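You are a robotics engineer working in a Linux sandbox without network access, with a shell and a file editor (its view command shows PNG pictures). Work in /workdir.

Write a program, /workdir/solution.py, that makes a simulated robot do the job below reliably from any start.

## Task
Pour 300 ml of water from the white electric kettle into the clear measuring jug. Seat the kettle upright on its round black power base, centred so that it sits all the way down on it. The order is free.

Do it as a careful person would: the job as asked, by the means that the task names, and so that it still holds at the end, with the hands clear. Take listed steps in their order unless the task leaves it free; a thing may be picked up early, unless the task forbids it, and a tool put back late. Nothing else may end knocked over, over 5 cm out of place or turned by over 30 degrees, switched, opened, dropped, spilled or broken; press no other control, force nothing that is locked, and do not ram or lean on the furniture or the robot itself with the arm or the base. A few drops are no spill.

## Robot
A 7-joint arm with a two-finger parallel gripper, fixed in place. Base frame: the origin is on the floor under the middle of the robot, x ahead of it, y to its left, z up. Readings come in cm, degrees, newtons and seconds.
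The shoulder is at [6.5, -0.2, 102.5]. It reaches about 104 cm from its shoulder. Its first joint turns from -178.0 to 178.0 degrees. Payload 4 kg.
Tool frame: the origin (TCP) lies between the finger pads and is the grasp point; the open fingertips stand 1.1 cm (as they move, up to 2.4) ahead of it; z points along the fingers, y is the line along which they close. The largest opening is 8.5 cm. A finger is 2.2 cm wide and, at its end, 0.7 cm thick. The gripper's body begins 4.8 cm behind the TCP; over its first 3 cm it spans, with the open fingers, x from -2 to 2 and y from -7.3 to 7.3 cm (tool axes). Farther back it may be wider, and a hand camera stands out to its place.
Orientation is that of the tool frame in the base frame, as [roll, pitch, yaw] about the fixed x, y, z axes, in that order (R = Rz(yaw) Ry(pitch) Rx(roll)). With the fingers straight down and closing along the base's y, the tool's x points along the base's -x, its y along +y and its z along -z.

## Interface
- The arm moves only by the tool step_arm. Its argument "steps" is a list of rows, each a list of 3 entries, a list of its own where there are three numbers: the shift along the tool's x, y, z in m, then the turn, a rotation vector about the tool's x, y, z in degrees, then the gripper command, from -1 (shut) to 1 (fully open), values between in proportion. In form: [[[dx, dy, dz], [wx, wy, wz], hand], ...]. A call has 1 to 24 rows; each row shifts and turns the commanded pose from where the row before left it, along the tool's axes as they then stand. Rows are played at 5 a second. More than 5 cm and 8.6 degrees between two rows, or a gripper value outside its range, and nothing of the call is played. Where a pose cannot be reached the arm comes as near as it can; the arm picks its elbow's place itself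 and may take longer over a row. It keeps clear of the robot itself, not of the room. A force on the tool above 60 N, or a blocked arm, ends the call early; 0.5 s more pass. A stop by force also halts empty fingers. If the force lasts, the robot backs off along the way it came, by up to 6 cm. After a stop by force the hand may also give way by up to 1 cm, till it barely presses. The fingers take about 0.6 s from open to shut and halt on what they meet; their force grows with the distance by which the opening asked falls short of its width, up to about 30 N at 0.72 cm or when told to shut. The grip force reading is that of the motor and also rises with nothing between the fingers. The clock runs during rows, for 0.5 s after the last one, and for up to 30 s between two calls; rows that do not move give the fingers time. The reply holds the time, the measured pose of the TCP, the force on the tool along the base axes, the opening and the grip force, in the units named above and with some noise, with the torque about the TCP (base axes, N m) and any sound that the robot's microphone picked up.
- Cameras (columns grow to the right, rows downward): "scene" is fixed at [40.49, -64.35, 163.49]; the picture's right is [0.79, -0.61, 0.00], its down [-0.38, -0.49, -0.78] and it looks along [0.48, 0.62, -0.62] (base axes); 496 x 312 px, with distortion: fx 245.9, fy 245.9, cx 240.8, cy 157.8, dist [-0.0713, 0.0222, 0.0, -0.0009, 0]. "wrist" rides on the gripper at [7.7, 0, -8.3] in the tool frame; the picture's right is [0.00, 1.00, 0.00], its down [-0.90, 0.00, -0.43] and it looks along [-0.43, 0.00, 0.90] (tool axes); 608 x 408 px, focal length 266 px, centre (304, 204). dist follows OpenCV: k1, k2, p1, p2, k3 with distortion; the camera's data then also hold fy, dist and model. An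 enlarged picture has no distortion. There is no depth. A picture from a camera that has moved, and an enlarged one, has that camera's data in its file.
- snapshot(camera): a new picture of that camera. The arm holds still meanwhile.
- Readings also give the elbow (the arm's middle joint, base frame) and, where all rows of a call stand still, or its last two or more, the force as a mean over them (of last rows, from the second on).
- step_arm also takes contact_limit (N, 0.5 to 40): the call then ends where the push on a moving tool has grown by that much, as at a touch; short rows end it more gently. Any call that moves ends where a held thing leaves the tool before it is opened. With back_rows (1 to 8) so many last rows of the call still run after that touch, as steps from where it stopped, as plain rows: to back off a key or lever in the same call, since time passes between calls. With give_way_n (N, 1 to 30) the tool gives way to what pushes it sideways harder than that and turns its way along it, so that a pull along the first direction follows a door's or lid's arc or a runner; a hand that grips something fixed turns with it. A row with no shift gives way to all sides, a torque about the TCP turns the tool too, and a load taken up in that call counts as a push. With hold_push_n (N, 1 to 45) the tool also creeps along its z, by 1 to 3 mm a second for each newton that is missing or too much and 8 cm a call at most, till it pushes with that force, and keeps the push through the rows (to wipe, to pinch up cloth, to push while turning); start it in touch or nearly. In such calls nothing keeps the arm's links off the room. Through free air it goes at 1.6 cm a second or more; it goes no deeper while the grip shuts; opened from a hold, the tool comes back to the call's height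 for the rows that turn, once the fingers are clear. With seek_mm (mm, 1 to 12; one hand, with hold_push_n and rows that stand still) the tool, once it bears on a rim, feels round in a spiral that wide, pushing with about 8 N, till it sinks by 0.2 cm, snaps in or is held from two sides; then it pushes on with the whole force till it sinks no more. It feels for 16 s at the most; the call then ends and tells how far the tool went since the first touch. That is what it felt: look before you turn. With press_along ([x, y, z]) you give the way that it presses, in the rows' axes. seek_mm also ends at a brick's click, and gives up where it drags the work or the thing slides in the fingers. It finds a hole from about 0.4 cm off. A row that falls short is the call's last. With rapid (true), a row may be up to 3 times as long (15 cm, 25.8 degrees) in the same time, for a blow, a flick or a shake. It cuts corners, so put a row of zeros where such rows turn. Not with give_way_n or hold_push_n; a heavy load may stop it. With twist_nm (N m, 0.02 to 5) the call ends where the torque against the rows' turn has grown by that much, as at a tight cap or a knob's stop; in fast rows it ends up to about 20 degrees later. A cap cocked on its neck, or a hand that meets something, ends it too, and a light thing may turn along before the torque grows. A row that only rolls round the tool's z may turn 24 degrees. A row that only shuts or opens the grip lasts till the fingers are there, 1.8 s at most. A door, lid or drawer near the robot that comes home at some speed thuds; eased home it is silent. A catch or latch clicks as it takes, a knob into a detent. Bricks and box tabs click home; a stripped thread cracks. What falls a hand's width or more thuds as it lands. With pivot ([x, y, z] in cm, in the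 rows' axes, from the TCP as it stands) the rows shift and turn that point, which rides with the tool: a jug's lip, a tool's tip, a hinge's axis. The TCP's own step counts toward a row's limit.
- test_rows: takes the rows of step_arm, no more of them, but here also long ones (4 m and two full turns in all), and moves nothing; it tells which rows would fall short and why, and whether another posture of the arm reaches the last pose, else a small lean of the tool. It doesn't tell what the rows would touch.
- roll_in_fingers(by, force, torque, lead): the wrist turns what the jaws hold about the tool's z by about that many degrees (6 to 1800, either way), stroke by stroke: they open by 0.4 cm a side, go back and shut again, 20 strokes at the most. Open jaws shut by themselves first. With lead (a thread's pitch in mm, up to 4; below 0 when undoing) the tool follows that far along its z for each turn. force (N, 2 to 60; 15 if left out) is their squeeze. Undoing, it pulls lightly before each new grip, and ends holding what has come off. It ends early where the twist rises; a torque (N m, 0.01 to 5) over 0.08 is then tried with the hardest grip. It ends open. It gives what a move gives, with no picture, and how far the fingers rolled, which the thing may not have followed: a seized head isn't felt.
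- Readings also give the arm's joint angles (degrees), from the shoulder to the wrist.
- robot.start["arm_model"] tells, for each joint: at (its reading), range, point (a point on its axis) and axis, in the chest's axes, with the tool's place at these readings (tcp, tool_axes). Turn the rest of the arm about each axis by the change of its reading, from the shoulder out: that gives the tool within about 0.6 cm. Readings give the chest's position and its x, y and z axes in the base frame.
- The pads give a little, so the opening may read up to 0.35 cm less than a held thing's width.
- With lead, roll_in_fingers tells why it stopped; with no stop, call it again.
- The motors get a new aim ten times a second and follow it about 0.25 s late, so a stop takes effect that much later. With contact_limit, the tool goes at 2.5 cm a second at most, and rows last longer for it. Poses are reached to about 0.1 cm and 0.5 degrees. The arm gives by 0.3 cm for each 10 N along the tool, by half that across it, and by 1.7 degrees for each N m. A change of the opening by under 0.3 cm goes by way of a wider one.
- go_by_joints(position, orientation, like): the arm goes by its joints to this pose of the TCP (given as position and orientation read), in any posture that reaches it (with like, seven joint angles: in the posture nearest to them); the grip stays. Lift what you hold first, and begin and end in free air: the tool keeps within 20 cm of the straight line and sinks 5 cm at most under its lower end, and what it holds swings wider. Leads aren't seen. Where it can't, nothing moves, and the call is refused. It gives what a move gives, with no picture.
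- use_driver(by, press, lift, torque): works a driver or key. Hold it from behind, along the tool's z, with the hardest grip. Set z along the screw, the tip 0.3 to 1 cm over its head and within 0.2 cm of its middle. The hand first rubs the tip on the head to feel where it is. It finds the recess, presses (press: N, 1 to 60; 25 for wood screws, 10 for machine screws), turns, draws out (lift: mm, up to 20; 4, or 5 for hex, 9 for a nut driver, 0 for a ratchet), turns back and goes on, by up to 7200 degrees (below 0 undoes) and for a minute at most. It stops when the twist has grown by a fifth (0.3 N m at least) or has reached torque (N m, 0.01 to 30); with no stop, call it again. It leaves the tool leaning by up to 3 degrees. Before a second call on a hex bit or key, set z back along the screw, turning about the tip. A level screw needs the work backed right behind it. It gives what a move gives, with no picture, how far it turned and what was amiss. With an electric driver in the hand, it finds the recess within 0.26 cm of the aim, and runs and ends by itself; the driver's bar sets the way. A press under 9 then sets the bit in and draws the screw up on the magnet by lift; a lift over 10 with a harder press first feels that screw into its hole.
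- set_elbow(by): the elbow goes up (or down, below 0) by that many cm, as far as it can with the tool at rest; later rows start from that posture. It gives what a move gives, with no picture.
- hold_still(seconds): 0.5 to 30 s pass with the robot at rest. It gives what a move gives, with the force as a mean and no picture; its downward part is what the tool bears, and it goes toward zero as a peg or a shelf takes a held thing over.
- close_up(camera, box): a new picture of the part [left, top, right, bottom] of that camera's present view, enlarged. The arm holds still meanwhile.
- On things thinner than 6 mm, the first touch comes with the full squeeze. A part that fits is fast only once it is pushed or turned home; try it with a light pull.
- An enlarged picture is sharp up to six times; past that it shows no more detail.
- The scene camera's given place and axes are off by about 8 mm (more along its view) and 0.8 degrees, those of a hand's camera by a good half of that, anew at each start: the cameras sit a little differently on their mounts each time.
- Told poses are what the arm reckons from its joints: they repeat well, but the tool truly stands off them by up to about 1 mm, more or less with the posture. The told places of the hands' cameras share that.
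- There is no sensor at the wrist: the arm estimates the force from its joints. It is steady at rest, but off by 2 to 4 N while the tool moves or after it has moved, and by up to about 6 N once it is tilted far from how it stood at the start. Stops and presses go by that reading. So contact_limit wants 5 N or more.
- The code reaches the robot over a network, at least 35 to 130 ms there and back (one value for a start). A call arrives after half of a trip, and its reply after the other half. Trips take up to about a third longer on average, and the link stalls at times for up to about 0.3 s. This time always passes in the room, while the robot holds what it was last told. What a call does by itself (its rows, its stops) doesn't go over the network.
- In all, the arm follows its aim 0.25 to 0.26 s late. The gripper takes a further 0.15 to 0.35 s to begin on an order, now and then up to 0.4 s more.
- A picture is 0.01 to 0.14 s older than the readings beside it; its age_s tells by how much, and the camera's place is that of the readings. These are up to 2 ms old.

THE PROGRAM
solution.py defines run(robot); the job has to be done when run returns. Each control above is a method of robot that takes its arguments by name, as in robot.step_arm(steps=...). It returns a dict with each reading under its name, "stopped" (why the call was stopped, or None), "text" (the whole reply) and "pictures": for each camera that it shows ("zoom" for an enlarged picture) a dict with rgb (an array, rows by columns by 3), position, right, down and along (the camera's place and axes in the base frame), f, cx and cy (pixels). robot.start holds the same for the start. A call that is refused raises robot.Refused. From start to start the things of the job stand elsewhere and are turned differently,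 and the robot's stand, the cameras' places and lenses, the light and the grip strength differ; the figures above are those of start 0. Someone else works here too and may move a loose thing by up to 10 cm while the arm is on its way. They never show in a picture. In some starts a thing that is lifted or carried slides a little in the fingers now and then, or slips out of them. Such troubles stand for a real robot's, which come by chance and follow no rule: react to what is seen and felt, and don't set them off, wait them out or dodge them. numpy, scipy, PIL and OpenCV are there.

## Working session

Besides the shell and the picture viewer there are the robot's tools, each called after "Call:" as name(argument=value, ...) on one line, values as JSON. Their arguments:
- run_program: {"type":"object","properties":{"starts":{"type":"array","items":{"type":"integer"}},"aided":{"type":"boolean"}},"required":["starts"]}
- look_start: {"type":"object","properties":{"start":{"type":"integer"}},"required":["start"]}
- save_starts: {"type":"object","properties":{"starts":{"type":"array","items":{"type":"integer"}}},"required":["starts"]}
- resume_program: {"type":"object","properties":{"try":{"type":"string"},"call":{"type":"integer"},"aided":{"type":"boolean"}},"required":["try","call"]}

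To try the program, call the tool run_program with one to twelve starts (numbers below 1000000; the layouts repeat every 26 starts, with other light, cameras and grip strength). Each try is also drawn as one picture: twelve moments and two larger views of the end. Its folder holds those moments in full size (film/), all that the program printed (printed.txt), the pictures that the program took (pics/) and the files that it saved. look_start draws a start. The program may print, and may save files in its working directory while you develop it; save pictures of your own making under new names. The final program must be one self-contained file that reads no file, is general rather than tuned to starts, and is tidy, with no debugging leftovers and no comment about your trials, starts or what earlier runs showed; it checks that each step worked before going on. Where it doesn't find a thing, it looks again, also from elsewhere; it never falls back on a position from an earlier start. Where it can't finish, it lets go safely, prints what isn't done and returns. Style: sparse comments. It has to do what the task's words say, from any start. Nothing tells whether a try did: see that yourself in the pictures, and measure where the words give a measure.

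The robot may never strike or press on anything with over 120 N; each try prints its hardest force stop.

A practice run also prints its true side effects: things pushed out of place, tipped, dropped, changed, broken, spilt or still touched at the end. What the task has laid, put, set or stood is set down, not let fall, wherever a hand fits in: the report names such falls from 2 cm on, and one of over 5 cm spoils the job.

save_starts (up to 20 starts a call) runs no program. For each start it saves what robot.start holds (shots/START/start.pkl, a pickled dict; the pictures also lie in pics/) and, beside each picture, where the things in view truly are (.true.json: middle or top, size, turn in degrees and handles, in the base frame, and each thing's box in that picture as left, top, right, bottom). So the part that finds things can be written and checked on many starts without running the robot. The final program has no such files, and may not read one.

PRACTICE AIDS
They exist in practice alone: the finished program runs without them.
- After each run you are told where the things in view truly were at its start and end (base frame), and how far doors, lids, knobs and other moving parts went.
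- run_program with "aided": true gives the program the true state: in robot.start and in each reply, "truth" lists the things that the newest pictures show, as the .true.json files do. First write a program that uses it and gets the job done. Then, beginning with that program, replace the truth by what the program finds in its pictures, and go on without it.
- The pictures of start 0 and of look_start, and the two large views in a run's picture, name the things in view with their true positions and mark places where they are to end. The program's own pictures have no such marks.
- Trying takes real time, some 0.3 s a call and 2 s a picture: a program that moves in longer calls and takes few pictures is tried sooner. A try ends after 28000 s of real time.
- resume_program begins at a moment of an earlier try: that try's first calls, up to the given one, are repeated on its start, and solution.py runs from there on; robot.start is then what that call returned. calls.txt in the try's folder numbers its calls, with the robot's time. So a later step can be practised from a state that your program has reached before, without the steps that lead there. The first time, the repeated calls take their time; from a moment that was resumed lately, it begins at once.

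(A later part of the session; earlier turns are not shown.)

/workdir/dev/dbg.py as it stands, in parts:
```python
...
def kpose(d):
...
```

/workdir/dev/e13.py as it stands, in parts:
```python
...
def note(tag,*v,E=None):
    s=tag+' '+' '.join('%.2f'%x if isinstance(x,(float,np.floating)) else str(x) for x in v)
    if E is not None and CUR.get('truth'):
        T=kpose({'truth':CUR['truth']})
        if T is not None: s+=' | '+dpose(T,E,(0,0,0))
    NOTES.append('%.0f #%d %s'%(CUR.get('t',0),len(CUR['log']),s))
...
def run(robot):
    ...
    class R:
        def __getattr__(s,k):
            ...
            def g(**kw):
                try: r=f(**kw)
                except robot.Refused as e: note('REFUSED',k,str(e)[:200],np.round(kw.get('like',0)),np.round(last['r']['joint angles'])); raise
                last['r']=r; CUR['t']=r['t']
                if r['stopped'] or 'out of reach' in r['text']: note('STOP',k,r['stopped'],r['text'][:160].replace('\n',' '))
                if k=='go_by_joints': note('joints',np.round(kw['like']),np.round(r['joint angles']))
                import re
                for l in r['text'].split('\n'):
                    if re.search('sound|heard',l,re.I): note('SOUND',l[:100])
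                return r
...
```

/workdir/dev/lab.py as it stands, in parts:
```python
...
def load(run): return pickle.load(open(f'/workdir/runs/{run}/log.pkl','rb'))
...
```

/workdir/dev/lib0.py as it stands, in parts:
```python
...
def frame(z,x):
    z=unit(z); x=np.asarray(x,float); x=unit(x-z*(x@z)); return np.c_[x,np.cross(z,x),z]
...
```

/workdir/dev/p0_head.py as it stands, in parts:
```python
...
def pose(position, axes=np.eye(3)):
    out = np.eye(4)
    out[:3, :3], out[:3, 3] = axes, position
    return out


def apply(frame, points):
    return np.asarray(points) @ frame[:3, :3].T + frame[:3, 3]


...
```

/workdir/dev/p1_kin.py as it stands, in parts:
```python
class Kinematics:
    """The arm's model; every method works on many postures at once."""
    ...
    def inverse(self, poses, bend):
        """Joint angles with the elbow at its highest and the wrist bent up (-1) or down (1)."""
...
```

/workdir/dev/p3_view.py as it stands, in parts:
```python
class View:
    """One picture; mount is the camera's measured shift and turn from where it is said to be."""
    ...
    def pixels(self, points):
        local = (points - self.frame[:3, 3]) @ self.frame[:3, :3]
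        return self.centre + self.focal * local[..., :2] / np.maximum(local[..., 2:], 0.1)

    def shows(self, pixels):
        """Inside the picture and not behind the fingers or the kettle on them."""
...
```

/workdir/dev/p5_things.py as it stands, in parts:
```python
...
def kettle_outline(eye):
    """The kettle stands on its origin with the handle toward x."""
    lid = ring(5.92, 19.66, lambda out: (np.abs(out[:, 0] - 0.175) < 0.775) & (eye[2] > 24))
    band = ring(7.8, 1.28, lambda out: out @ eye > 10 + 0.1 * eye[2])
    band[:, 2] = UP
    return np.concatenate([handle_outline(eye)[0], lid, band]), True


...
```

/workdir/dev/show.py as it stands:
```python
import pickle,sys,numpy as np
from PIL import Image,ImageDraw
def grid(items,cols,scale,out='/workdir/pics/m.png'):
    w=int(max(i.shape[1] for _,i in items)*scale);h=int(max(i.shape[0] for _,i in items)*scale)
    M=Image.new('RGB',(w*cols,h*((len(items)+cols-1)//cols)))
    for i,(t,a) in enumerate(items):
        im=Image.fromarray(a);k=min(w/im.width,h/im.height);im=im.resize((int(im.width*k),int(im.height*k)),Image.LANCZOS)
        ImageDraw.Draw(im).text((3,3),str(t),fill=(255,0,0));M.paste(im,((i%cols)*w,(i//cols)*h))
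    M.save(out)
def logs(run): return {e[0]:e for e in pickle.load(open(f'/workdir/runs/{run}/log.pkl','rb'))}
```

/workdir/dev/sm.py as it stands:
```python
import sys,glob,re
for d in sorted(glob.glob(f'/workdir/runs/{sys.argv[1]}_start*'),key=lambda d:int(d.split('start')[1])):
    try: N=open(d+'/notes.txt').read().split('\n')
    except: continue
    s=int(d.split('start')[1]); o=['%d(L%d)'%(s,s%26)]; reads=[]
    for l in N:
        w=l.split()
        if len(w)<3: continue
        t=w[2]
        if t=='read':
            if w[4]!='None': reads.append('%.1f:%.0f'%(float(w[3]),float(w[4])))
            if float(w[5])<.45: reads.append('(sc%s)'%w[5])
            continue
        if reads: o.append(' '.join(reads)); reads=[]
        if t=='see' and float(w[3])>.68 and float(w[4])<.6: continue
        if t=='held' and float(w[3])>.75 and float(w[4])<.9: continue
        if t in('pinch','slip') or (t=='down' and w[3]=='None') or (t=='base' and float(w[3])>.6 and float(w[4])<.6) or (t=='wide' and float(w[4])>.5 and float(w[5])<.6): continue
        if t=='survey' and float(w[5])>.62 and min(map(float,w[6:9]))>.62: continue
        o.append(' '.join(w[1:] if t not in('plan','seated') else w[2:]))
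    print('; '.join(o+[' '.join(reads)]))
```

Call:
run_program(starts=[2,3,5,6,7,8,9,10,11,12,13,23], aided=true)

```text
start 2: the program ran to its end; ended at 223 s after 249 calls; force stops 0; side effects: none; picture: runs/024_start2/film.png
truly, at the start (base frame, cm): electric kettle middle [34.3, 33.0, 97.8], turned 15.0 degrees; measuring jug middle [32.9, 3.4, 95.2], turned 11.0 degrees; kettle base top [81.8, 17.2, 89.7], turned -92.0 degrees; kettle lid middle [31.6, 32.3, 107.9], turned to -0.0 degrees (shut 0.0, open 82.0); kettle switch middle [39.2, 24.3, 90.2], turned to -0.0 degrees (shut 0.0, open 14.0); dish cloth middle [40.9, -16.3, 89.4], its own corners [[38.8, -12.6, 88.1], [35.0, -18.3, 88.1], [48.1, -23.5, 88.1], [50.4, -4.9, 88.1]], 30% lying open; kitchen scale tare button middle [57.9, -8.0, 89.9], slid to -0.0 (shut 0.0, open 0.2)
truly, at the end (base frame, cm): electric kettle middle [30.6, 29.0, 97.8], turned -100.0 degrees; measuring jug middle [32.9, 3.4, 95.2], turned 11.0 degrees; kettle base top [81.8, 17.2, 89.7], turned -92.0 degrees; kettle lid middle [31.2, 31.7, 107.9], turned to -0.0 degrees (shut 0.0, open 82.0)
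truly, parts that move: kettle lid turns from 0 (shut) to 82 (open) degrees: -0 at the start, -0 to -0 on the way, -0 at the end; kettle switch turns from 0 (shut) to 14 (open) degrees: -0 at the start, -0 to -0 on the way, 0 at the end; kitchen scale tare button slides from 0 (shut) to 2 (open) mm: -0 at the start, -0 to -0 on the way, -0 at the end; top drawer slides from 0 (shut) to 475 (open) mm: 0 at the start, 0 to 0 on the way, 0 at the end; second drawer slides from 0 (shut) to 475 (open) mm: 0 at the start, 0 to 0 on the way, 0 at the end
Trouble: a move was cut short (out of reach).
Trouble: the jug was not found.
Trouble: the kettle is not where it was.
Trouble: a move was cut short (out of reach).
Trouble: the jug was not found.
Trouble: the jug was not found.
Not done: 300 ml are not in the jug and the kettle is not seated on its base.

start 3: the program ran to its end; ended at 224 s after 252 calls; force stops 0; side effects: none; picture: runs/024_start3/film.png
truly, at the start (base frame, cm): electric kettle middle [44.1, 40.2, 97.8], turned -162.0 degrees; measuring jug middle [39.2, 15.9, 95.2], turned -24.0 degrees; kettle base top [84.0, 25.0, 89.7], turned -90.0 degrees; kettle lid middle [46.8, 41.0, 107.9], turned to -0.0 degrees (shut 0.0, open 82.0); kettle switch middle [38.8, 48.6, 90.2], turned to -0.0 degrees (shut 0.0, open 14.0)
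truly, at the end (base frame, cm): electric kettle middle [44.1, 40.2, 97.8], turned -162.0 degrees; measuring jug middle [39.2, 15.9, 95.2], turned -24.0 degrees; kettle base top [84.0, 25.0, 89.7], turned -90.0 degrees; kettle lid middle [46.8, 41.0, 107.9], turned to -0.0 degrees (shut 0.0, open 82.0); kettle switch middle [38.8, 48.6, 90.2], turned to -0.0 degrees (shut 0.0, open 14.0)
truly, parts that move: kettle lid turns from 0 (shut) to 82 (open) degrees: -0 at the start, -0 to -0 on the way, -0 at the end; kettle switch turns from 0 (shut) to 14 (open) degrees: -0 at the start, -0 to -0 on the way, -0 at the end; top drawer slides from 0 (shut) to 475 (open) mm: 0 at the start, 0 to 0 on the way, 0 at the end
Trouble: the kettle is not where it was.
Trouble: the kettle is not where it was.
Trouble: the kettle is not where it was.
Trouble: the kettle is not where it was.
Trouble: the kettle is not where it was.
Trouble: the kettle is not where it was.
Not done: 300 ml are not in the jug and the kettle is not seated on its base.

start 5: the program ran to its end; ended at 467 s after 368 calls; force stops 0; side effects: none; picture: runs/024_start5/film.png
truly, at the start (base frame, cm): electric kettle middle [33.1, 16.2, 97.8], turned -22.0 degrees; measuring jug middle [37.0, -6.7, 95.2], turned 8.0 degrees; kettle base top [73.2, 17.3, 89.7], turned -87.0 degrees; kettle lid middle [30.5, 17.3, 107.9], turned to -0.0 degrees (shut 0.0, open 82.0); kettle switch middle [31.6, 6.4, 90.2], turned to -0.0 degrees (shut 0.0, open 14.0); dish cloth middle [40.9, -21.3, 89.4], its own corners [[38.8, -17.6, 88.1], [35.0, -23.3, 88.1], [48.1, -28.5, 88.1], [50.4, -9.8, 88.1]], 30% lying open; kitchen scale tare button middle [57.9, -13.0, 89.9], slid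 to -0.0 (shut 0.0, open 0.2)
truly, at the end (base frame, cm): electric kettle middle [72.8, 19.3, 99.6], turned 120.0 degrees; measuring jug middle [37.0, -6.7, 95.2], turned 8.0 degrees; kettle lid middle [73.8, 17.0, 109.7], turned to -0.0 degrees (shut 0.0, open 82.0); tumbler middle [64.3, 35.9, 95.0], turned -90.0 degrees; teacup middle [97.4, 26.0, 111.4], turned -60.0 degrees; kettle switch middle [80.2, 26.1, 92.1], turned to 0.0 degrees (shut 0.0, open 14.0); kettle base middle [73.7, 17.2, 89.1], turned -89.0 degrees; lunch box lid middle [97.1, 5.0, 115.0], turned to -0.0 degrees (shut 0.0, open 105.0); lunch box middle [97.4, 5.0, 110.4], turned -93.0 degrees; teaspoon middle [51.0, 34.5, 88.7], turned -82.0 degrees; tumbler middle [64.3, 45.4, 95.0], turned -90.0 degrees; funnel middle [97.4, 43.0, 114.5], turned -90.0 degrees; lid middle [84.0, -14.0, 104.7], turned -90.0 degrees; kettle base plug middle [91.9, -2.0, 97.5], turned -90.0 degrees
truly, parts that move: kettle lid turns from 0 (shut) to 82 (open) degrees: -0 at the start, -0 to -0 on the way, -0 at the end; kettle switch turns from 0 (shut) to 14 (open) degrees: -0 at the start, -0 to 0.1 on the way, 0 at the end; kitchen scale tare button slides from 0 (shut) to 2 (open) mm: -0 at the start, -0 to -0 on the way, -0 at the end; top drawer slides from 0 (shut) to 475 (open) mm: 0 at the start, 0 to 0 on the way, 0 at the end; second drawer slides from 0 (shut) to 475 (open) mm: 0 at the start, 0 to 0 on the way, 0 at the end; lunch box lid turns from 0 (shut) to 105 (open) degrees: -0 at the start, -0 to -0 on the way, -0 at the end
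Trouble: the kettle does not hang on the fingers as it should.
Trouble: the arm found no way.
Trouble: the arm found no way.
Trouble: a move was cut short (stopped in row 7: the force on the tool changed by as much as was asked; the commanded pose now lies on the row's line, as far along as the tool got).
Trouble: the kettle does not hang on the fingers as it should.
Not done: the kettle is not seated on its base.

start 6: the program ran to its end; ended at 386 s after 271 calls; force stops 0; side effects: none; picture: runs/024_start6/film.png
truly, at the start (base frame, cm): electric kettle middle [45.3, -3.2, 97.8], turned -142.0 degrees; measuring jug middle [24.2, -19.7, 95.2], turned 1.0 degrees; kettle base top [69.2, -47.9, 89.7], turned -127.0 degrees; dish cloth middle [13.9, -44.0, 89.4], its own corners [[15.0, -39.9, 88.1], [8.3, -41.2, 88.1], [13.8, -54.2, 88.1], [28.7, -42.6, 88.1]], 30% lying open; kitchen scale tare button middle [31.8, -50.1, 89.9], slid to -0.0 (shut 0.0, open 0.2); teapot lid middle [29.6, -68.5, 100.9], turned -45.0 degrees
truly, at the end (base frame, cm): electric kettle middle [67.1, -49.7, 99.4], turned -146.0 degrees; measuring jug middle [24.2, -19.7, 95.2], turned 1.0 degrees; dish cloth middle [13.9, -44.0, 89.4], its own corners [[15.0, -39.9, 88.1], [8.3, -41.2, 88.1], [13.8, -54.2, 88.1], [28.7, -42.6, 88.1]], 30% lying open
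truly, parts that move: kitchen scale tare button slides from 0 (shut) to 2 (open) mm: -0 at the start, -0 to -0 on the way, -0 at the end; kettle lid turns from 0 (shut) to 82 (open) degrees: -0 at the start, -0 to -0 on the way, -0 at the end; kettle switch turns from 0 (shut) to 14 (open) degrees: -0 at the start, -0 to -0 on the way, 0 at the end; top drawer slides from 0 (shut) to 475 (open) mm: 0 at the start, 0 to 0 on the way, 0 at the end; second drawer slides from 0 (shut) to 475 (open) mm: 0 at the start, 0 to 0 on the way, 0 at the end; lunch box lid turns from 0 (shut) to 105 (open) degrees: -0 at the start, -0 to -0 on the way, -0 at the end
Not done: the kettle is not seated on its base.

start 7: the program ran to its end; ended at 262 s after 251 calls; force stops 0; side effects: none; picture: runs/024_start7/film.png
truly, at the start (base frame, cm): electric kettle middle [33.0, 35.0, 97.8], turned 116.0 degrees; measuring jug middle [37.3, 3.6, 95.2], turned 93.0 degrees; kettle base top [80.1, 21.0, 89.7], turned -83.0 degrees; kettle lid middle [34.2, 32.5, 107.9], turned to -0.0 degrees (shut 0.0, open 82.0); dish cloth middle [40.9, -16.3, 89.4], its own corners [[38.8, -12.6, 88.1], [35.0, -18.3, 88.1], [48.1, -23.5, 88.1], [50.4, -4.8, 88.1]], 30% lying open; kitchen scale tare button middle [57.9, -8.0, 89.9], slid to -0.0 (shut 0.0, open 0.2)
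truly, at the end (base frame, cm): electric kettle middle [33.0, 35.0, 97.8], turned 116.0 degrees; measuring jug middle [37.3, 3.6, 95.2], turned 93.0 degrees; kettle base top [80.1, 21.0, 89.7], turned -83.0 degrees; kettle lid middle [34.2, 32.5, 107.9], turned to -0.0 degrees (shut 0.0, open 82.0); kettle switch middle [40.6, 41.5, 90.2], turned to -0.0 degrees (shut 0.0, open 14.0); teaspoon middle [51.0, 39.5, 88.7], turned -82.0 degrees
truly, parts that move: kettle lid turns from 0 (shut) to 82 (open) degrees: -0 at the start, -0 to -0 on the way, -0 at the end; kitchen scale tare button slides from 0 (shut) to 2 (open) mm: -0 at the start, -0 to -0 on the way, -0 at the end; kettle switch turns from 0 (shut) to 14 (open) degrees: -0 at the start, -0 to -0 on the way, -0 at the end; top drawer slides from 0 (shut) to 475 (open) mm: 0 at the start, 0 to 0 on the way, 0 at the end
Trouble: the kettle is not where it was.
Trouble: the kettle is not where it was.
Trouble: the kettle is not where it was.
Trouble: the kettle is not where it was.
Trouble: the kettle is not where it was.
Trouble: the kettle is not where it was.
Not done: 300 ml are not in the jug and the kettle is not seated on its base.

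start 8: the program ran to its end; ended at 261 s after 252 calls; force stops 0; side effects: none; picture: runs/024_start8/film.png
truly, at the start (base frame, cm): electric kettle middle [35.7, 31.6, 97.8], turned 115.0 degrees; measuring jug middle [44.6, 6.2, 95.2], turned -155.0 degrees; kettle base top [78.8, 17.7, 89.7], turned -84.0 degrees; kettle lid middle [36.8, 29.1, 107.9], turned to -0.0 degrees (shut 0.0, open 82.0); dish cloth middle [45.9, -16.3, 89.4], its own corners [[43.8, -12.6, 88.1], [40.0, -18.3, 88.1], [53.1, -23.5, 88.1], [55.4, -4.8, 88.1]], 30% lying open
truly, at the end (base frame, cm): electric kettle middle [35.7, 31.6, 97.8], turned 115.0 degrees; measuring jug middle [44.6, 6.2, 95.2], turned -155.0 degrees; kettle base top [78.8, 17.7, 89.7], turned -84.0 degrees; kettle lid middle [36.8, 29.1, 107.9], turned to -0.0 degrees (shut 0.0, open 82.0); kettle switch middle [43.4, 37.9, 90.2], turned to -0.0 degrees (shut 0.0, open 14.0)
truly, parts that move: kettle lid turns from 0 (shut) to 82 (open) degrees: -0 at the start, -0 to -0 on the way, -0 at the end; kettle switch turns from 0 (shut) to 14 (open) degrees: -0 at the start, -0 to -0 on the way, -0 at the end; top drawer slides from 0 (shut) to 475 (open) mm: 0 at the start, 0 to 0 on the way, 0 at the end
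Trouble: the kettle is not where it was.
Trouble: the kettle is not where it was.
Trouble: the kettle is not where it was.
Trouble: the kettle is not where it was.
Trouble: the kettle is not where it was.
Trouble: the kettle is not where it was.
Not done: 300 ml are not in the jug and the kettle is not seated on its base.

start 9: the program ran to its end; ended at 165 s after 126 calls; force stops 0; side effects: none; picture: runs/024_start9/film.png
truly, at the start (base frame, cm): electric kettle middle [32.6, 35.0, 97.8], turned -81.0 degrees; measuring jug middle [36.6, 4.2, 95.2], turned 157.0 degrees; kettle base top [76.2, 26.3, 89.7], turned -174.0 degrees; kettle lid middle [32.2, 37.8, 107.9], turned to -0.0 degrees (shut 0.0, open 82.0); kettle switch middle [23.5, 31.1, 90.2], turned to -0.0 degrees (shut 0.0, open 14.0); teaspoon middle [51.0, 44.5, 88.7], turned -82.0 degrees
truly, at the end (base frame, cm): electric kettle middle [74.7, 23.6, 99.4], turned -109.0 degrees; measuring jug middle [36.6, 4.2, 95.2], turned 157.0 degrees; dish cloth middle [40.9, -11.3, 89.4], its own corners [[38.8, -7.6, 88.1], [35.0, -13.3, 88.1], [48.1, -18.5, 88.1], [50.4, 0.2, 88.1]], 30% lying open
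truly, parts that move: kettle lid turns from 0 (shut) to 82 (open) degrees: -0 at the start, -0 to -0 on the way, -0 at the end; kettle switch turns from 0 (shut) to 14 (open) degrees: -0 at the start, -0 to -0 on the way, 0 at the end; top drawer slides from 0 (shut) to 475 (open) mm: 0 at the start, 0 to 0 on the way, 0 at the end; second drawer slides from 0 (shut) to 475 (open) mm: 0 at the start, 0 to 0 on the way, 0 at the end; lunch box lid turns from 0 (shut) to 105 (open) degrees: -0 at the start, -0 to -0 on the way, -0 at the end; kitchen scale tare button slides from 0 (shut) to 2 (open) mm: -0 at the start, -0 to -0 on the way, -0 at the end
Done: about 297 ml are in the jug and the kettle is seated.

start 10: the program ran to its end; ended at 221 s after 248 calls; force stops 0; side effects: none; picture: runs/024_start10/film.png
truly, at the start (base frame, cm): electric kettle middle [35.8, 35.6, 97.8], turned 175.0 degrees; measuring jug middle [40.0, 15.3, 95.2], turned 178.0 degrees; kettle base top [77.8, 29.6, 89.7], turned 178.0 degrees; dish cloth middle [40.9, -6.3, 89.4], its own corners [[38.8, -2.6, 88.1], [35.0, -8.3, 88.1], [48.1, -13.5, 88.1], [50.4, 5.1, 88.1]], 30% lying open; kettle lid middle [38.6, 35.3, 107.9], turned to -0.0 degrees (shut 0.0, open 82.0); kitchen scale tare button middle [57.9, 2.0, 89.9], slid to -0.0 (shut 0.0, open 0.2); teapot lid middle [69.4, -12.5, 100.9], turned 0.0 degrees
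truly, at the end (base frame, cm): electric kettle middle [35.8, 35.6, 97.8], turned 175.0 degrees; measuring jug middle [40.0, 15.3, 95.2], turned 178.0 degrees; kettle base top [77.8, 29.6, 89.7], turned 178.0 degrees; kettle lid middle [38.6, 35.3, 107.9], turned to -0.0 degrees (shut 0.0, open 82.0); kettle switch middle [34.2, 45.4, 90.2], turned to -0.0 degrees (shut 0.0, open 14.0)
truly, parts that move: kettle lid turns from 0 (shut) to 82 (open) degrees: -0 at the start, -0 to -0 on the way, -0 at the end; kitchen scale tare button slides from 0 (shut) to 2 (open) mm: -0 at the start, -0 to -0 on the way, -0 at the end; kettle switch turns from 0 (shut) to 14 (open) degrees: -0 at the start, -0 to -0 on the way, -0 at the end; top drawer slides from 0 (shut) to 475 (open) mm: 0 at the start, 0 to 0 on the way, 0 at the end
Trouble: the kettle is not where it was.
Trouble: the kettle is not where it was.
Trouble: the kettle is not where it was.
Trouble: the kettle is not where it was.
Trouble: the kettle is not where it was.
Trouble: the kettle is not where it was.
Not done: 300 ml are not in the jug and the kettle is not seated on its base.

start 11: the program ran to its end; ended at 496 s after 309 calls; force stops 0; side effects: none; picture: runs/024_start11/film.png
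truly, at the start (base frame, cm): electric kettle middle [33.1, 45.5, 97.8], turned 134.0 degrees; measuring jug middle [35.3, 14.7, 95.2], turned 17.0 degrees; kettle base top [74.0, 30.0, 89.7], turned -90.0 degrees; kettle lid middle [35.0, 43.5, 107.9], turned to -0.0 degrees (shut 0.0, open 82.0); kettle switch middle [38.4, 54.0, 90.2], turned to -0.0 degrees (shut 0.0, open 14.0)
truly, at the end (base frame, cm): electric kettle middle [33.4, 45.8, 97.8], turned 129.0 degrees; measuring jug middle [35.3, 14.7, 95.2], turned 17.0 degrees; kettle base top [74.0, 30.0, 89.7], turned -90.0 degrees; kettle lid middle [35.1, 43.6, 107.9], turned to -0.0 degrees (shut 0.0, open 82.0); kettle switch middle [39.3, 53.8, 90.2], turned to 0.0 degrees (shut 0.0, open 14.0); teaspoon middle [51.0, 49.5, 88.7], turned -82.0 degrees
truly, parts that move: kettle lid turns from 0 (shut) to 82 (open) degrees: -0 at the start, -0 to -0 on the way, -0 at the end; kettle switch turns from 0 (shut) to 14 (open) degrees: -0 at the start, -0 to -0 on the way, 0 at the end; top drawer slides from 0 (shut) to 475 (open) mm: 0 at the start, 0 to 0 on the way, 0 at the end; kitchen scale tare button slides from 0 (shut) to 2 (open) mm: -0 at the start, -0 to -0 on the way, -0 at the end
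Trouble: a move was cut short (out of reach).
Trouble: a move was cut short (out of reach).
Trouble: a move was cut short (out of reach).
Trouble: a move was cut short (out of reach).
Trouble: a move was cut short (out of reach).
Trouble: a move was cut short (out of reach).
Not done: 300 ml are not in the jug and the kettle is not seated on its base.

start 12: the program ran to its end; ended at 442 s after 310 calls; force stops 0; side effects: kettle base was pushed out of place; picture: runs/024_start12/film.png
truly, at the start (base frame, cm): electric kettle middle [41.2, 44.7, 97.8], turned 12.0 degrees; measuring jug middle [45.4, 1.5, 95.2], turned 72.0 degrees; kettle base top [90.2, 13.2, 91.0], turned -83.0 degrees; kettle lid middle [38.4, 44.1, 107.9], turned to -0.0 degrees (shut 0.0, open 82.0); kettle switch middle [45.6, 35.8, 90.2], turned to -0.0 degrees (shut 0.0, open 14.0)
truly, at the end (base frame, cm): electric kettle middle [89.2, 10.3, 99.7], turned -113.0 degrees; measuring jug middle [45.4, 1.5, 95.2], turned 72.0 degrees
truly, parts that move: kettle lid turns from 0 (shut) to 82 (open) degrees: -0 at the start, -0 to -0 on the way, -0 at the end; kettle switch turns from 0 (shut) to 14 (open) degrees: -0 at the start, -0 to -0 on the way, 0 at the end; top drawer slides from 0 (shut) to 475 (open) mm: 0 at the start, 0 to 0 on the way, 0 at the end; second drawer slides from 0 (shut) to 475 (open) mm: 0 at the start, 0 to 0 on the way, 0 at the end; kitchen scale tare button slides from 0 (shut) to 2 (open) mm: -0 at the start, -0 to -0 on the way, -0 at the end; lunch box lid turns from 0 (shut) to 105 (open) degrees: -0 at the start, -0 to -0 on the way, -0 at the end
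Trouble: a move was cut short (out of reach).
Not done: the kettle is not seated on its base.

start 13: the program ran to its end; ended at 194 s after 141 calls; force stops 0; side effects: none; picture: runs/024_start13/film.png
truly, at the start (base frame, cm): electric kettle middle [38.8, 29.5, 97.8], turned -41.0 degrees; measuring jug middle [37.9, -3.1, 95.2], turned -122.0 degrees; kettle base top [79.0, 15.0, 89.7], turned -90.0 degrees; kettle lid middle [36.7, 31.4, 107.9], turned to -0.0 degrees (shut 0.0, open 82.0); kettle switch middle [34.4, 20.6, 90.2], turned to -0.0 degrees (shut 0.0, open 14.0)
truly, at the end (base frame, cm): electric kettle middle [77.8, 12.5, 99.4], turned -112.0 degrees; measuring jug middle [37.9, -3.1, 95.2], turned -122.0 degrees; dish cloth middle [45.9, -21.3, 89.4], its own corners [[43.8, -17.6, 88.1], [40.0, -23.3, 88.1], [53.1, -28.5, 88.1], [55.4, -9.9, 88.1]], 30% lying open
truly, parts that move: kettle lid turns from 0 (shut) to 82 (open) degrees: -0 at the start, -0 to -0 on the way, -0 at the end; kettle switch turns from 0 (shut) to 14 (open) degrees: -0 at the start, -0 to -0 on the way, 0 at the end; top drawer slides from 0 (shut) to 475 (open) mm: 0 at the start, 0 to 0 on the way, 0 at the end; second drawer slides from 0 (shut) to 475 (open) mm: 0 at the start, 0 to 0 on the way, 0 at the end; kitchen scale tare button slides from 0 (shut) to 2 (open) mm: -0 at the start, -0 to -0 on the way, -0 at the end; lunch box lid turns from 0 (shut) to 105 (open) degrees: -0 at the start, -0 to -0 on the way, -0 at the end
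Done: about 303 ml are in the jug and the kettle is seated.

start 23: the program ran to its end; ended at 379 s after 319 calls; force stops 0; side effects: none; picture: runs/024_start23/film.png
truly, at the start (base frame, cm): electric kettle middle [58.7, -7.4, 97.8], turned -95.0 degrees; measuring jug middle [36.9, -36.2, 95.2], turned 27.0 degrees; kettle base top [76.2, -50.3, 89.7], turned -129.0 degrees; kettle lid middle [59.0, -4.6, 107.9], turned to -0.0 degrees (shut 0.0, open 82.0); kettle switch middle [48.9, -8.9, 90.2], turned to -0.0 degrees (shut 0.0, open 14.0); dish cloth middle [28.0, -51.0, 89.4], its own corners [[29.1, -46.9, 88.1], [22.4, -48.3, 88.1], [28.0, -61.2, 88.1], [42.8, -49.7, 88.1]], 30% lying open
truly, at the end (base frame, cm): electric kettle middle [59.5, -7.3, 97.8], turned -80.0 degrees; measuring jug middle [36.9, -36.2, 95.2], turned 27.0 degrees; kettle base top [76.2, -50.3, 89.7], turned -129.0 degrees; kettle lid middle [59.0, -4.6, 107.9], turned to -0.0 degrees (shut 0.0, open 82.0); kettle switch middle [50.4, -11.4, 90.2], turned to 0.0 degrees (shut 0.0, open 14.0); teaspoon middle [74.6, -18.7, 88.7], turned -127.0 degrees; tumbler middle [84.6, -27.3, 95.0], turned -135.0 degrees
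truly, parts that move: kettle lid turns from 0 (shut) to 82 (open) degrees: -0 at the start, -0 to -0 on the way, -0 at the end; kettle switch turns from 0 (shut) to 14 (open) degrees: -0 at the start, -0 to -0 on the way, 0 at the end; top drawer slides from 0 (shut) to 475 (open) mm: 0 at the start, 0 to 0 on the way, 0 at the end; kitchen scale tare button slides from 0 (shut) to 2 (open) mm: -0 at the start, -0 to -0 on the way, -0 at the end
Trouble: a move was cut short (out of reach).
Trouble: a move was cut short (out of reach).
Trouble: a move was cut short (out of reach).
Trouble: a move was cut short (out of reach).
Trouble: a move was cut short (out of reach).
Trouble: a move was cut short (out of reach).
Not done: 300 ml are not in the jug and the kettle is not seated on its base.
```

```bash
cd /workdir/dev; python3 sm.py 024 | cut -c1-900
```

```text
2(L2); #7 REFUSED go_by_joints it found no way there; nothing moved [-45. -19. -0. 73. 0. 100. -0.] [ 26. -26. 22. 73. 30. 110. -34.]; #8 REFUSED go_by_joints it found no way there; nothing moved [-35. -20. -0. 88. 0. 64. 0.] [ 30. -27. 26. 88. 39. 76. -34.]; plan 1 5.69 -115.00; #17 STOP step_arm None t: 59.4 position: [22.98, 24.31, 117.94] orientation: [-123.9, -0.1, -99.4] force: [-0.6, 1.2, 0.4] torque: [0.3, 0.2, -0.36] width: 3.52 grasp_force: 0.1 joint; #18 joints [ 59. -15. -0. 70. 0. 98. -0.] [ 58. -15. 0. 71. -0. 98. 1.]; #23 REFUSED go_by_joints it found no way there; nothing moved [-41. -15. -0. 70. 0. 98. 0.] [ 23. -20. 28. 71. 25. 104. -25.]; #29 survey 0.49 0.59 0.54 0.73 0.98 0.57; #33 REFUSED go_by_joints it found no way there; nothing moved [-29. -15. -0. 70. -0. 98. 0.] [ 35. -21. 27. 71. 25. 104. -26.]; #34 REFUSED go_by_joints it found no way there; nothing moved [-
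3(L3); #7 REFUSED go_by_joints it found no way there; nothing moved [-45. -19. -0. 73. 0. 100. -0.] [ 17. -24. 20. 73. 26. 107. -29.]; plan 1 5.40 45.00; #15 see 0.36 0.13 | r 0 0 0 s -0.3 0.0 0.0; #20 REFUSED go_by_joints it found no way there; nothing moved [-41. -15. -0. 71. -0. 98. 0.] [ 24. -21. 28. 71. 25. 104. -25.]; plan 1 5.37 45.00; #28 see 0.37 0.15 | r 0 0 -1 s -0.3 -0.0 0.0; #32 joints [-29. -15. -0. 71. -0. 98. 0.] [-28. -15. 1. 70. 0. 98. 0.]; plan 1 5.42 45.00; #39 joints [ 66. -8. -0. 102. 23. 56. -58.] [ 65. -8. -1. 102. 22. 56. -57.]; #41 see 0.35 0.11 | r 0 0 -1 s -0.3 0.0 0.0; #45 joints [-25. -19. -0. 73. -0. 100. 0.] [-24. -19. 1. 73. 0. 100. -0.]; plan 1 5.37 45.00; #52 joints [ 66. -8. -0. 102. 23. 56. -58.] [ 63. -8. -2. 102. 21. 56. -56.]; #54 see 0.35 0.17 | r 0 0 -1 s -0.3 0.1 0.0; #58 joints [-21. -15. -0. 71. 0. 98. -0.] [-20. -15. 1. 71. 0. 98. 0.]; plan 1
5(L5); #6 REFUSED go_by_joints it found no way there; nothing moved [-25. -19. -0. 73. 0. 100. 0.] [ 42. -25. 20. 74. 29. 108. -32.]; #7 REFUSED go_by_joints it found no way there; nothing moved [-45. -19. -0. 73. 0. 100. -0.] [ 28. -26. 22. 73. 32. 110. -36.]; #8 REFUSED go_by_joints it found no way there; nothing moved [-35. -20. -0. 88. -0. 64. 0.] [ 33. -28. 26. 88. 42. 77. -35.]; plan -1 6.37 105.00; #15 see 0.62 0.00 | r 0 0 0 s 0.1 -0.1 -0.0; #16 joints [ 101. -0. -0. 94. -130. -102. 165.] [ 62. 1. -38. 93. -130. -102. 166.]; 75.0:40 80.0:155 84.0:261 85.1:296; #40 held 0.47 0.87 | r -4 3 5 s 0.6 0.7 -0.5; #44 joints [ 59. -15. -0. 70. -0. 98. 0.] [ 55. -15. -2. 70. -1. 98. 2.]; #49 REFUSED go_by_joints it found no way there; nothing moved [-41. -15. -0. 70. 0. 98. 0.] [ 22. -20. 28. 71. 24. 104. -24.]; #55 survey 0.32 0.61 0.77 0.76 0.99 0.58; plan -1 3.92 0.00; #55 REFUSED go_by
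6(L6); plan 1 4.18 -10.00; #16 joints [ 50. -3. -0. 97. -131. -104. -17.] [ 39. -3. -10. 97. -131. -103. -15.]; 75.0:66 80.0:188 83.1:268 84.0:297; seated 0.79 0.37 1.26 0.31 0.18 1.04 | r 0 1 1 s -0.2 0.2 -0.0; seated 0.76 0.35 1.18 0.40 0.16 1.08 | r 0 1 1 s -0.3 0.2 -0.0; seated 0.82 0.40 1.11 0.33 0.23 0.98 | r 0 0 1 s -0.2 0.1 0.0; #68 see 0.82 0.60 | r 0 0 4 s -0.2 -0.5 0.0; seated 0.80 0.41 1.22 0.18 0.27 0.94 | r 1 0 1 s -0.2 0.2 0.1; #79 see 0.80 1.15 | r 1 0 6 s -0.1 -1.0 0.0; seated 0.79 0.40 1.21 0.37 0.16 0.96 | r 0 1 1 s -0.2 0.2 -0.0; #90 see 0.81 0.65 | r 0 1 4 s -0.2 -0.5 -0.0; #92 held 0.75 0.79 | r 4 2 -3 s 0.2 0.4 0.9; seated 0.81 0.41 1.26 -0.16 0.21 0.84 | r 1 0 1 s -0.1 0.2 0.0; 84.0:298 84.0:235
7(L7); #7 REFUSED go_by_joints it found no way there; nothing moved [-45. -19. -0. 73. 0. 100. -0.] [ 25. -26. 21. 74. 30. 109. -34.]; #8 REFUSED go_by_joints it found no way there; nothing moved [-35. -20. -0. 88. -0. 64. 0.] [ 30. -27. 26. 88. 39. 76. -33.]; plan 1 18.23 130.00; #15 see 0.48 0.02 | r 0 0 0 s -0.1 0.1 0.0; #15 joints [ 59. -15. -0. 70. 0. 98. 0.] [ 56. -14. -1. 70. -1. 98. 1.]; #20 REFUSED go_by_joints it found no way there; nothing moved [-41. -15. -0. 70. -0. 98. 0.] [ 22. -21. 28. 72. 24. 103. -24.]; plan 1 7.04 140.00; #28 see 0.42 0.04 | r 0 0 0 s -0.2 0.0 0.0; #31 joints [ -9. -15. -0. 70. -0. 98. 0.] [ -8. -15. 0. 71. 0. 98. -0.]; plan 1 7.05 140.00; #41 see 0.45 0.06 | r 0 0 0 s -0.2 0.0 0.0; #43 joints [ 15. -19. -0. 73. -0. 100. 0.] [ 16. -19. 1. 73. 0. 101. 0.]; plan 1 7.03 140.00; #54 see 0.46 0.09 | r 0 0 0 s -0.3 0.0 0.0; #54 joints [ 59. -15. -0. 70. 0. 9
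8(L8); #7 REFUSED go_by_joints it found no way there; nothing moved [-45. -19. -0. 73. 0. 100. -0.] [ 24. -25. 21. 73. 30. 109. -34.]; #8 REFUSED go_by_joints it found no way there; nothing moved [-35. -20. -0. 88. -0. 64. 0.] [ 30. -27. 26. 88. 39. 76. -34.]; plan 1 6.63 135.00; #15 see 0.35 0.06 | r 0 0 0 s -0.3 0.0 -0.0; #15 joints [ 59. -15. -0. 70. -0. 98. 0.] [ 56. -15. -1. 71. -2. 98. 2.]; #20 REFUSED go_by_joints it found no way there; nothing moved [-41. -15. -0. 70. 0. 98. 0.] [ 22. -21. 27. 71. 25. 103. -25.]; plan 1 6.62 135.00; #28 see 0.32 0.04 | r 0 0 1 s -0.3 0.1 -0.0; #30 joints [ 11. -15. -0. 70. -0. 98. 0.] [ 11. -15. 0. 71. 0. 98. 0.]; plan 1 6.62 135.00; #41 see 0.35 0.05 | r 0 0 1 s -0.2 -0.0 -0.0; #41 REFUSED go_by_joints it found no way there; nothing moved [ 55. -19. -0. 73. -0. 100. 0.] [ -43. 26. -153. 72. 36. 111. -37.]; #42 joints [ 35. -19. -0. 73. 0. 100. -
9(L9); plan 1 2.01 -15.00; 75.0:71 80.0:199 82.8:261 83.9:297; seated 0.90 0.52 -0.38 0.50 -0.02 0.36 | r 0 0 0 s -0.0 -0.0 0.2; 83.9:302 83.9:292
10(L10); #7 REFUSED go_by_joints it found no way there; nothing moved [-45. -19. -0. 73. 0. 100. -0.] [ 18. -24. 20. 73. 27. 108. -30.]; plan 1 11.44 65.00; #15 see 0.31 0.07 | r 0 0 -1 s 0.1 -0.1 0.0; #17 joints [ 19. -15. -0. 70. -0. 98. 0.] [ 20. -15. 1. 71. 0. 98. 0.]; plan 1 11.64 65.00; #28 see 0.38 0.06 | r 0 0 0 s 0.0 -0.1 0.0; #29 joints [ 31. -15. -0. 70. -0. 98. 0.] [ 30. -15. -0. 70. -0. 98. 0.]; plan 1 11.71 65.00; #41 see 0.39 0.08 | r 0 0 0 s 0.1 -0.3 0.0; #42 joints [ 35. -19. -0. 73. 0. 100. 0.] [ 34. -19. -0. 73. -0. 101. 1.]; plan 1 11.57 65.00; #54 see 0.32 0.04 | r 0 0 -1 s 0.1 -0.2 0.0; #56 joints [ 19. -15. -0. 70. -0. 98. 0.] [ 20. -15. 0. 70. 0. 98. 0.]; plan 1 11.72 65.00; #67 see 0.35 0.08 | r 0 0 0 s 0.1 -0.2 0.0; #68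 joints [ 31. -15. -0. 70. -0. 98. 0.] [ 32. -15. 1. 71. -0. 98. 0.]; plan 1 11.61 65.00; #80 see 0.32 0.06 | r 0 0 0 s 0.1 -0.2 0.0; #82 jug gon
11(L11); #2 REFUSED go_by_joints it found no way there; nothing moved [ 55. -19. -0. 73. -0. 100. 0.] [ -68. 23. -157. 73. 24. 104. -23.]; #3 joints [ 35. -19. -0. 73. 0. 100. 0.] [ 34. -19. -0. 73. -1. 100. 1.]; plan -1 1.88 -5.00; #17 STOP step_arm None t: 72.4 position: [24.19, 46.29, 117.86] orientation: [124.4, -0.3, 128.6] force: [3.0, -2.2, 1.7] torque: [0.08, 0.27, 0.47] width: 3.52 grasp_force: 0.1 joint; #18 joints [ 59. -15. -0. 71. -0. 98. 0.] [ 56. -15. -1. 71. -1. 98. 2.]; #23 REFUSED go_by_joints it found no way there; nothing moved [-41. -15. -0. 71. -0. 98. 0.] [ 23. -21. 28. 71. 25. 104. -25.]; plan -1 0.63 0.00; #30 STOP step_arm None t: 136.1 position: [24.23, 46.13, 117.49] orientation: [124.3, 0.1, 128.6] force: [3.0, -1.1, 2.1] torque: [-0.16, 0.2, 0.4] width: 3.52 grasp_force: 0.1 joint; #31 REFUSED go_by_joints it found no way there; nothing moved [ 51. -15. -0. 
12(L12); #7 REFUSED go_by_joints it found no way there; nothing moved [-45. -19. -0. 73. 0. 100. -0.] [ 15. -24. 19. 73. 26. 107. -29.]; plan 1 5.31 -40.00; #14 see 0.68 0.14 | r 0 0 0 s -0.0 0.0 -0.0; #17 STOP set_elbow None t: 61.5 position: [43.53, 34.24, 99.26] orientation: [-110.0, -0.1, -26.4] force: [-2.3, 1.9, -1.1] torque: [0.06, 0.01, -0.4] width: 3.51 grasp_force: 0.1 join; #18 STOP step_arm None t: 64.3 position: [45.65, 38.53, 99.45] orientation: [-99.2, 0.2, -26.2] force: [-3.9, 0.1, -0.7] torque: [-0.03, 0.0, -0.58] width: 3.51 grasp_force: 0.0 joint; #24 joints [ -1. -15. -0. 71. -0. 98. 0.] [ -1. -15. 0. 71. 0. 98. 0.]; plan 1 2.97 -60.00; #35 joints [ 88. 1. 0. 93. -128. -83. 0.] [ 74. 1. -14. 93. -128. -83. 0.]; 75.0:68 80.0:220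 82.2:279 82.8:301; #57 base 0.75 0.64; seated 0.87 0.35 0.40 0.81 -0.38 4.56 | r 0 0 1 s 0.1 0.0 0.2; #68 base 0.62 0.71; seated 0.87 0.37 0.5
13(L13); #7 REFUSED go_by_joints it found no way there; nothing moved [-45. -19. -0. 73. 0. 100. -0.] [ 22. -25. 20. 73. 29. 109. -33.]; #8 REFUSED go_by_joints it found no way there; nothing moved [-35. -20. -0. 88. -0. 64. 0.] [ 27. -26. 25. 89. 38. 74. -32.]; plan 1 3.17 -65.00; #15 see 0.68 0.04 | r 0 0 0 s -0.0 0.1 -0.0; #22 wide -80.00 0.50 0.14; 75.0:81 (sc0.44) 80.0:220 (sc0.43) 82.2:279 (sc0.44) 82.8:303; seated 0.93 0.80 0.02 0.49 0.08 0.31 | r 1 0 1 s -0.2 0.1 0.2; 82.8:304 82.8:293
23(L23); plan 1 2.31 15.00; #17 STOP set_elbow None t: 66.2 position: [54.53, -14.31, 99.21] orientation: [-110.2, 0.2, -79.2] force: [-2.9, -1.5, -0.1] torque: [0.09, -0.07, -0.08] width: 3.53 grasp_force: 0.0 j; #18 STOP step_arm None t: 69.6 position: [58.27, -13.58, 99.29] orientation: [-100.6, 0.3, -78.2] force: [-2.6, -2.4, -0.7] torque: [0.02, -0.22, 0.25] width: 3.53 grasp_force: 0.0 jo; #25 joints [-21. -15. -0. 70. 0. 98. -0.] [-18. -15. 2. 71. 1. 98. -0.]; plan 1 0.72 0.00; #33 STOP set_elbow None t: 128.6 position: [54.54, -14.3, 99.2] orientation: [-110.4, 0.2, -79.5] force: [-3.1, -1.6, -1.1] torque: [0.03, -0.34, 0.05] width: 3.53 grasp_force: 0.1 joi; #34 STOP step_arm None t: 131.3 position: [58.63, -13.58, 99.34] orientation: [-100.3, 0.2, -78.8] force: [-2.7, -2.0, -0.3] torque: [0.01, -0.21, 0.15] width: 3.53 grasp_force: 0.1 j; plan 1 0.76 0.00; #49 STOP set_elbow No
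```

```bash
cd /workdir/dev; python3 - <<'E'
s=open('e13.py').read()
s=s.replace("note('STOP',k,r['stopped'],r['text'][:160].replace('\\n',' '))","note('STOP',k,str(r['stopped'])[:50],np.round(r['position']),np.round(r['joint angles']),np.round(r['force']),[l for l in r['text'].split('\\n') if 'out of reach' in l])")
open('e13.py','w').write(s)
E
cat > t25.py <<'E'
exec(open('lab.py').read()); import sys
kin=Kinematics(pickle.load(open('/workdir/shots/0/start.pkl','rb')))
for run,i in (('024_start2',17),('024_start11',17),('024_start12',18),('024_start23',18)):
    L=load(run)
    for e in L[i-3:i+1]:
        T=pose(e[2],Rotation.from_euler('xyz',e[3],degrees=True).as_matrix()); print(run,e[0][:30],e[2],np.round(e[4]),np.round(kin.inverse(T[None],-1 if e[4][5]<0 else 1)[0]))
it=[]
for run,i in (('024_start3',14),('024_start7',14),('024_start8',14),('024_start10',14),('024_start5',39)):
    L=load(run); job=pickle.load(open(f'../runs/{run}/job.pkl','rb')); e=L[i]; v=View(e[1],True,job['wrist_mount']); T=kpose({'truth':e[5]})
    im=e[1]['rgb'].copy(); m,_=kettle_outline(apply(np.linalg.inv(T),v.frame[:3,3])); px=v.pixels(apply(T,m[:,0]))
    for p in px[v.shows(px)]: cv2.circle(im,(int(p[0]),int(p[1])),1,(255,0,0),-1)
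    it.append((run,im))
grid(it,3,0.8)
E
python3 t25.py
```

```text
024_start2 see_kettle/turn_kettle/pick_up [40.02, 34.72, 111.85] [ 56.  25.  18.  62.  -7.  94. -24.] [ 46.  24.   0.  62.   0.  94. -30.]
024_start2 see_kettle/turn_kettle/pick_up [26.22, 19.82, 119.08] [  79.  -21.   18.   98.   12.   82. -160.] [  45.  -18.   -0.   98.    1.   80. -145.]
024_start2 see_kettle/hook_kettle/pick_up [22.81, 24.48, 123.31] [  83.   -2.  -20.   96. -132. -104.  -17.] [ 104.   -3.   -0.   97. -131. -106.  -18.]
024_start2 withdraw/hook_kettle/pick_up [22.57, 24.3, 123.3] [ 152.   -5.   43.   98. -129. -110.  -22.] [ 105.   -3.   -0.   97. -132. -106.  -19.]
024_start11 see_kettle/turn_kettle/pick_up [28.74, 50.18, 111.82] [ 62.  31.  10.  54. -19.  93.  78.] [ 58.  31.   0.  53. -14.  92.  75.]
024_start11 see_kettle/turn_kettle/pick_up [29.56, 43.89, 118.14] [ 58.   8.  10.  80. -22.  71.  86.] [ 50.   8.   0.  80. -20.  71.  84.]
024_start11 see_kettle/hook_kettle/pick_up [23.98, 46.17, 123.27] [  78.   -1.  -13.   95. -133.  -58. -158.] [  92.   -1.   -0.   95. -133.  -58. -158.]
024_start11 withdraw/hook_kettle/pick_up [23.91, 45.94, 123.29] [  77.   -1.  -14.   95. -133.  -58. -158.] [  92.   -1.   -0.   95. -133.  -58. -158.]
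024_start12 see_kettle/turn_kettle/pick_up [40.1, 37.97, 118.23] [ 66.  11.   9.  75.  18.  74. -89.] [ 59.  12.   0.  75.  20.  74. -91.]
024_start12 see_kettle/hook_kettle/pick_up [43.03, 33.26, 123.2] [ 38.  -4.  13.  98. 140. -49. 146.] [ 24.  -4.  -0.  98. 138. -50. 147.]
024_start12 see_kettle/hook_kettle/pick_up [43.53, 34.24, 99.26] [146. -58. 100. 142. 174.  36. 155.] [  18.   26.    0.  140. -130.   61.   79.]
024_start12 withdraw/hook_kettle/pick_up [45.31, 37.78, 99.23] [152. -82.  96. 140. 175.  47. 175.] [  22.   38.    0.  138. -138.   77.   87.]
024_start23 see_kettle/turn_kettle/pick_up [55.47, -8.88, 118.02] [  4.   9.   4.  78.  19.  71. -85.] [  1.   9.   0.  78.  20.  71. -86.]
024_start23 see_kettle/hook_kettle/pick_up [53.44, -14.61, 123.19] [-21.  -2.  18.  96. 134. -57. 156.] [-39.  -1.  -0.  96. 133. -57. 157.]
024_start23 see_kettle/hook_kettle/pick_up [54.53, -14.31, 99.21] [ 83. -62.  98. 138. 173.  24. 163.] [ -45.   27.    0.  136. -118.   61.   74.]
024_start23 withdraw/hook_kettle/pick_up [58.36, -13.66, 99.5] [ 89. -79.  96. 136. 176.  31. 174.] [ -41.   37.    0.  134. -125.   74.   82.]
```

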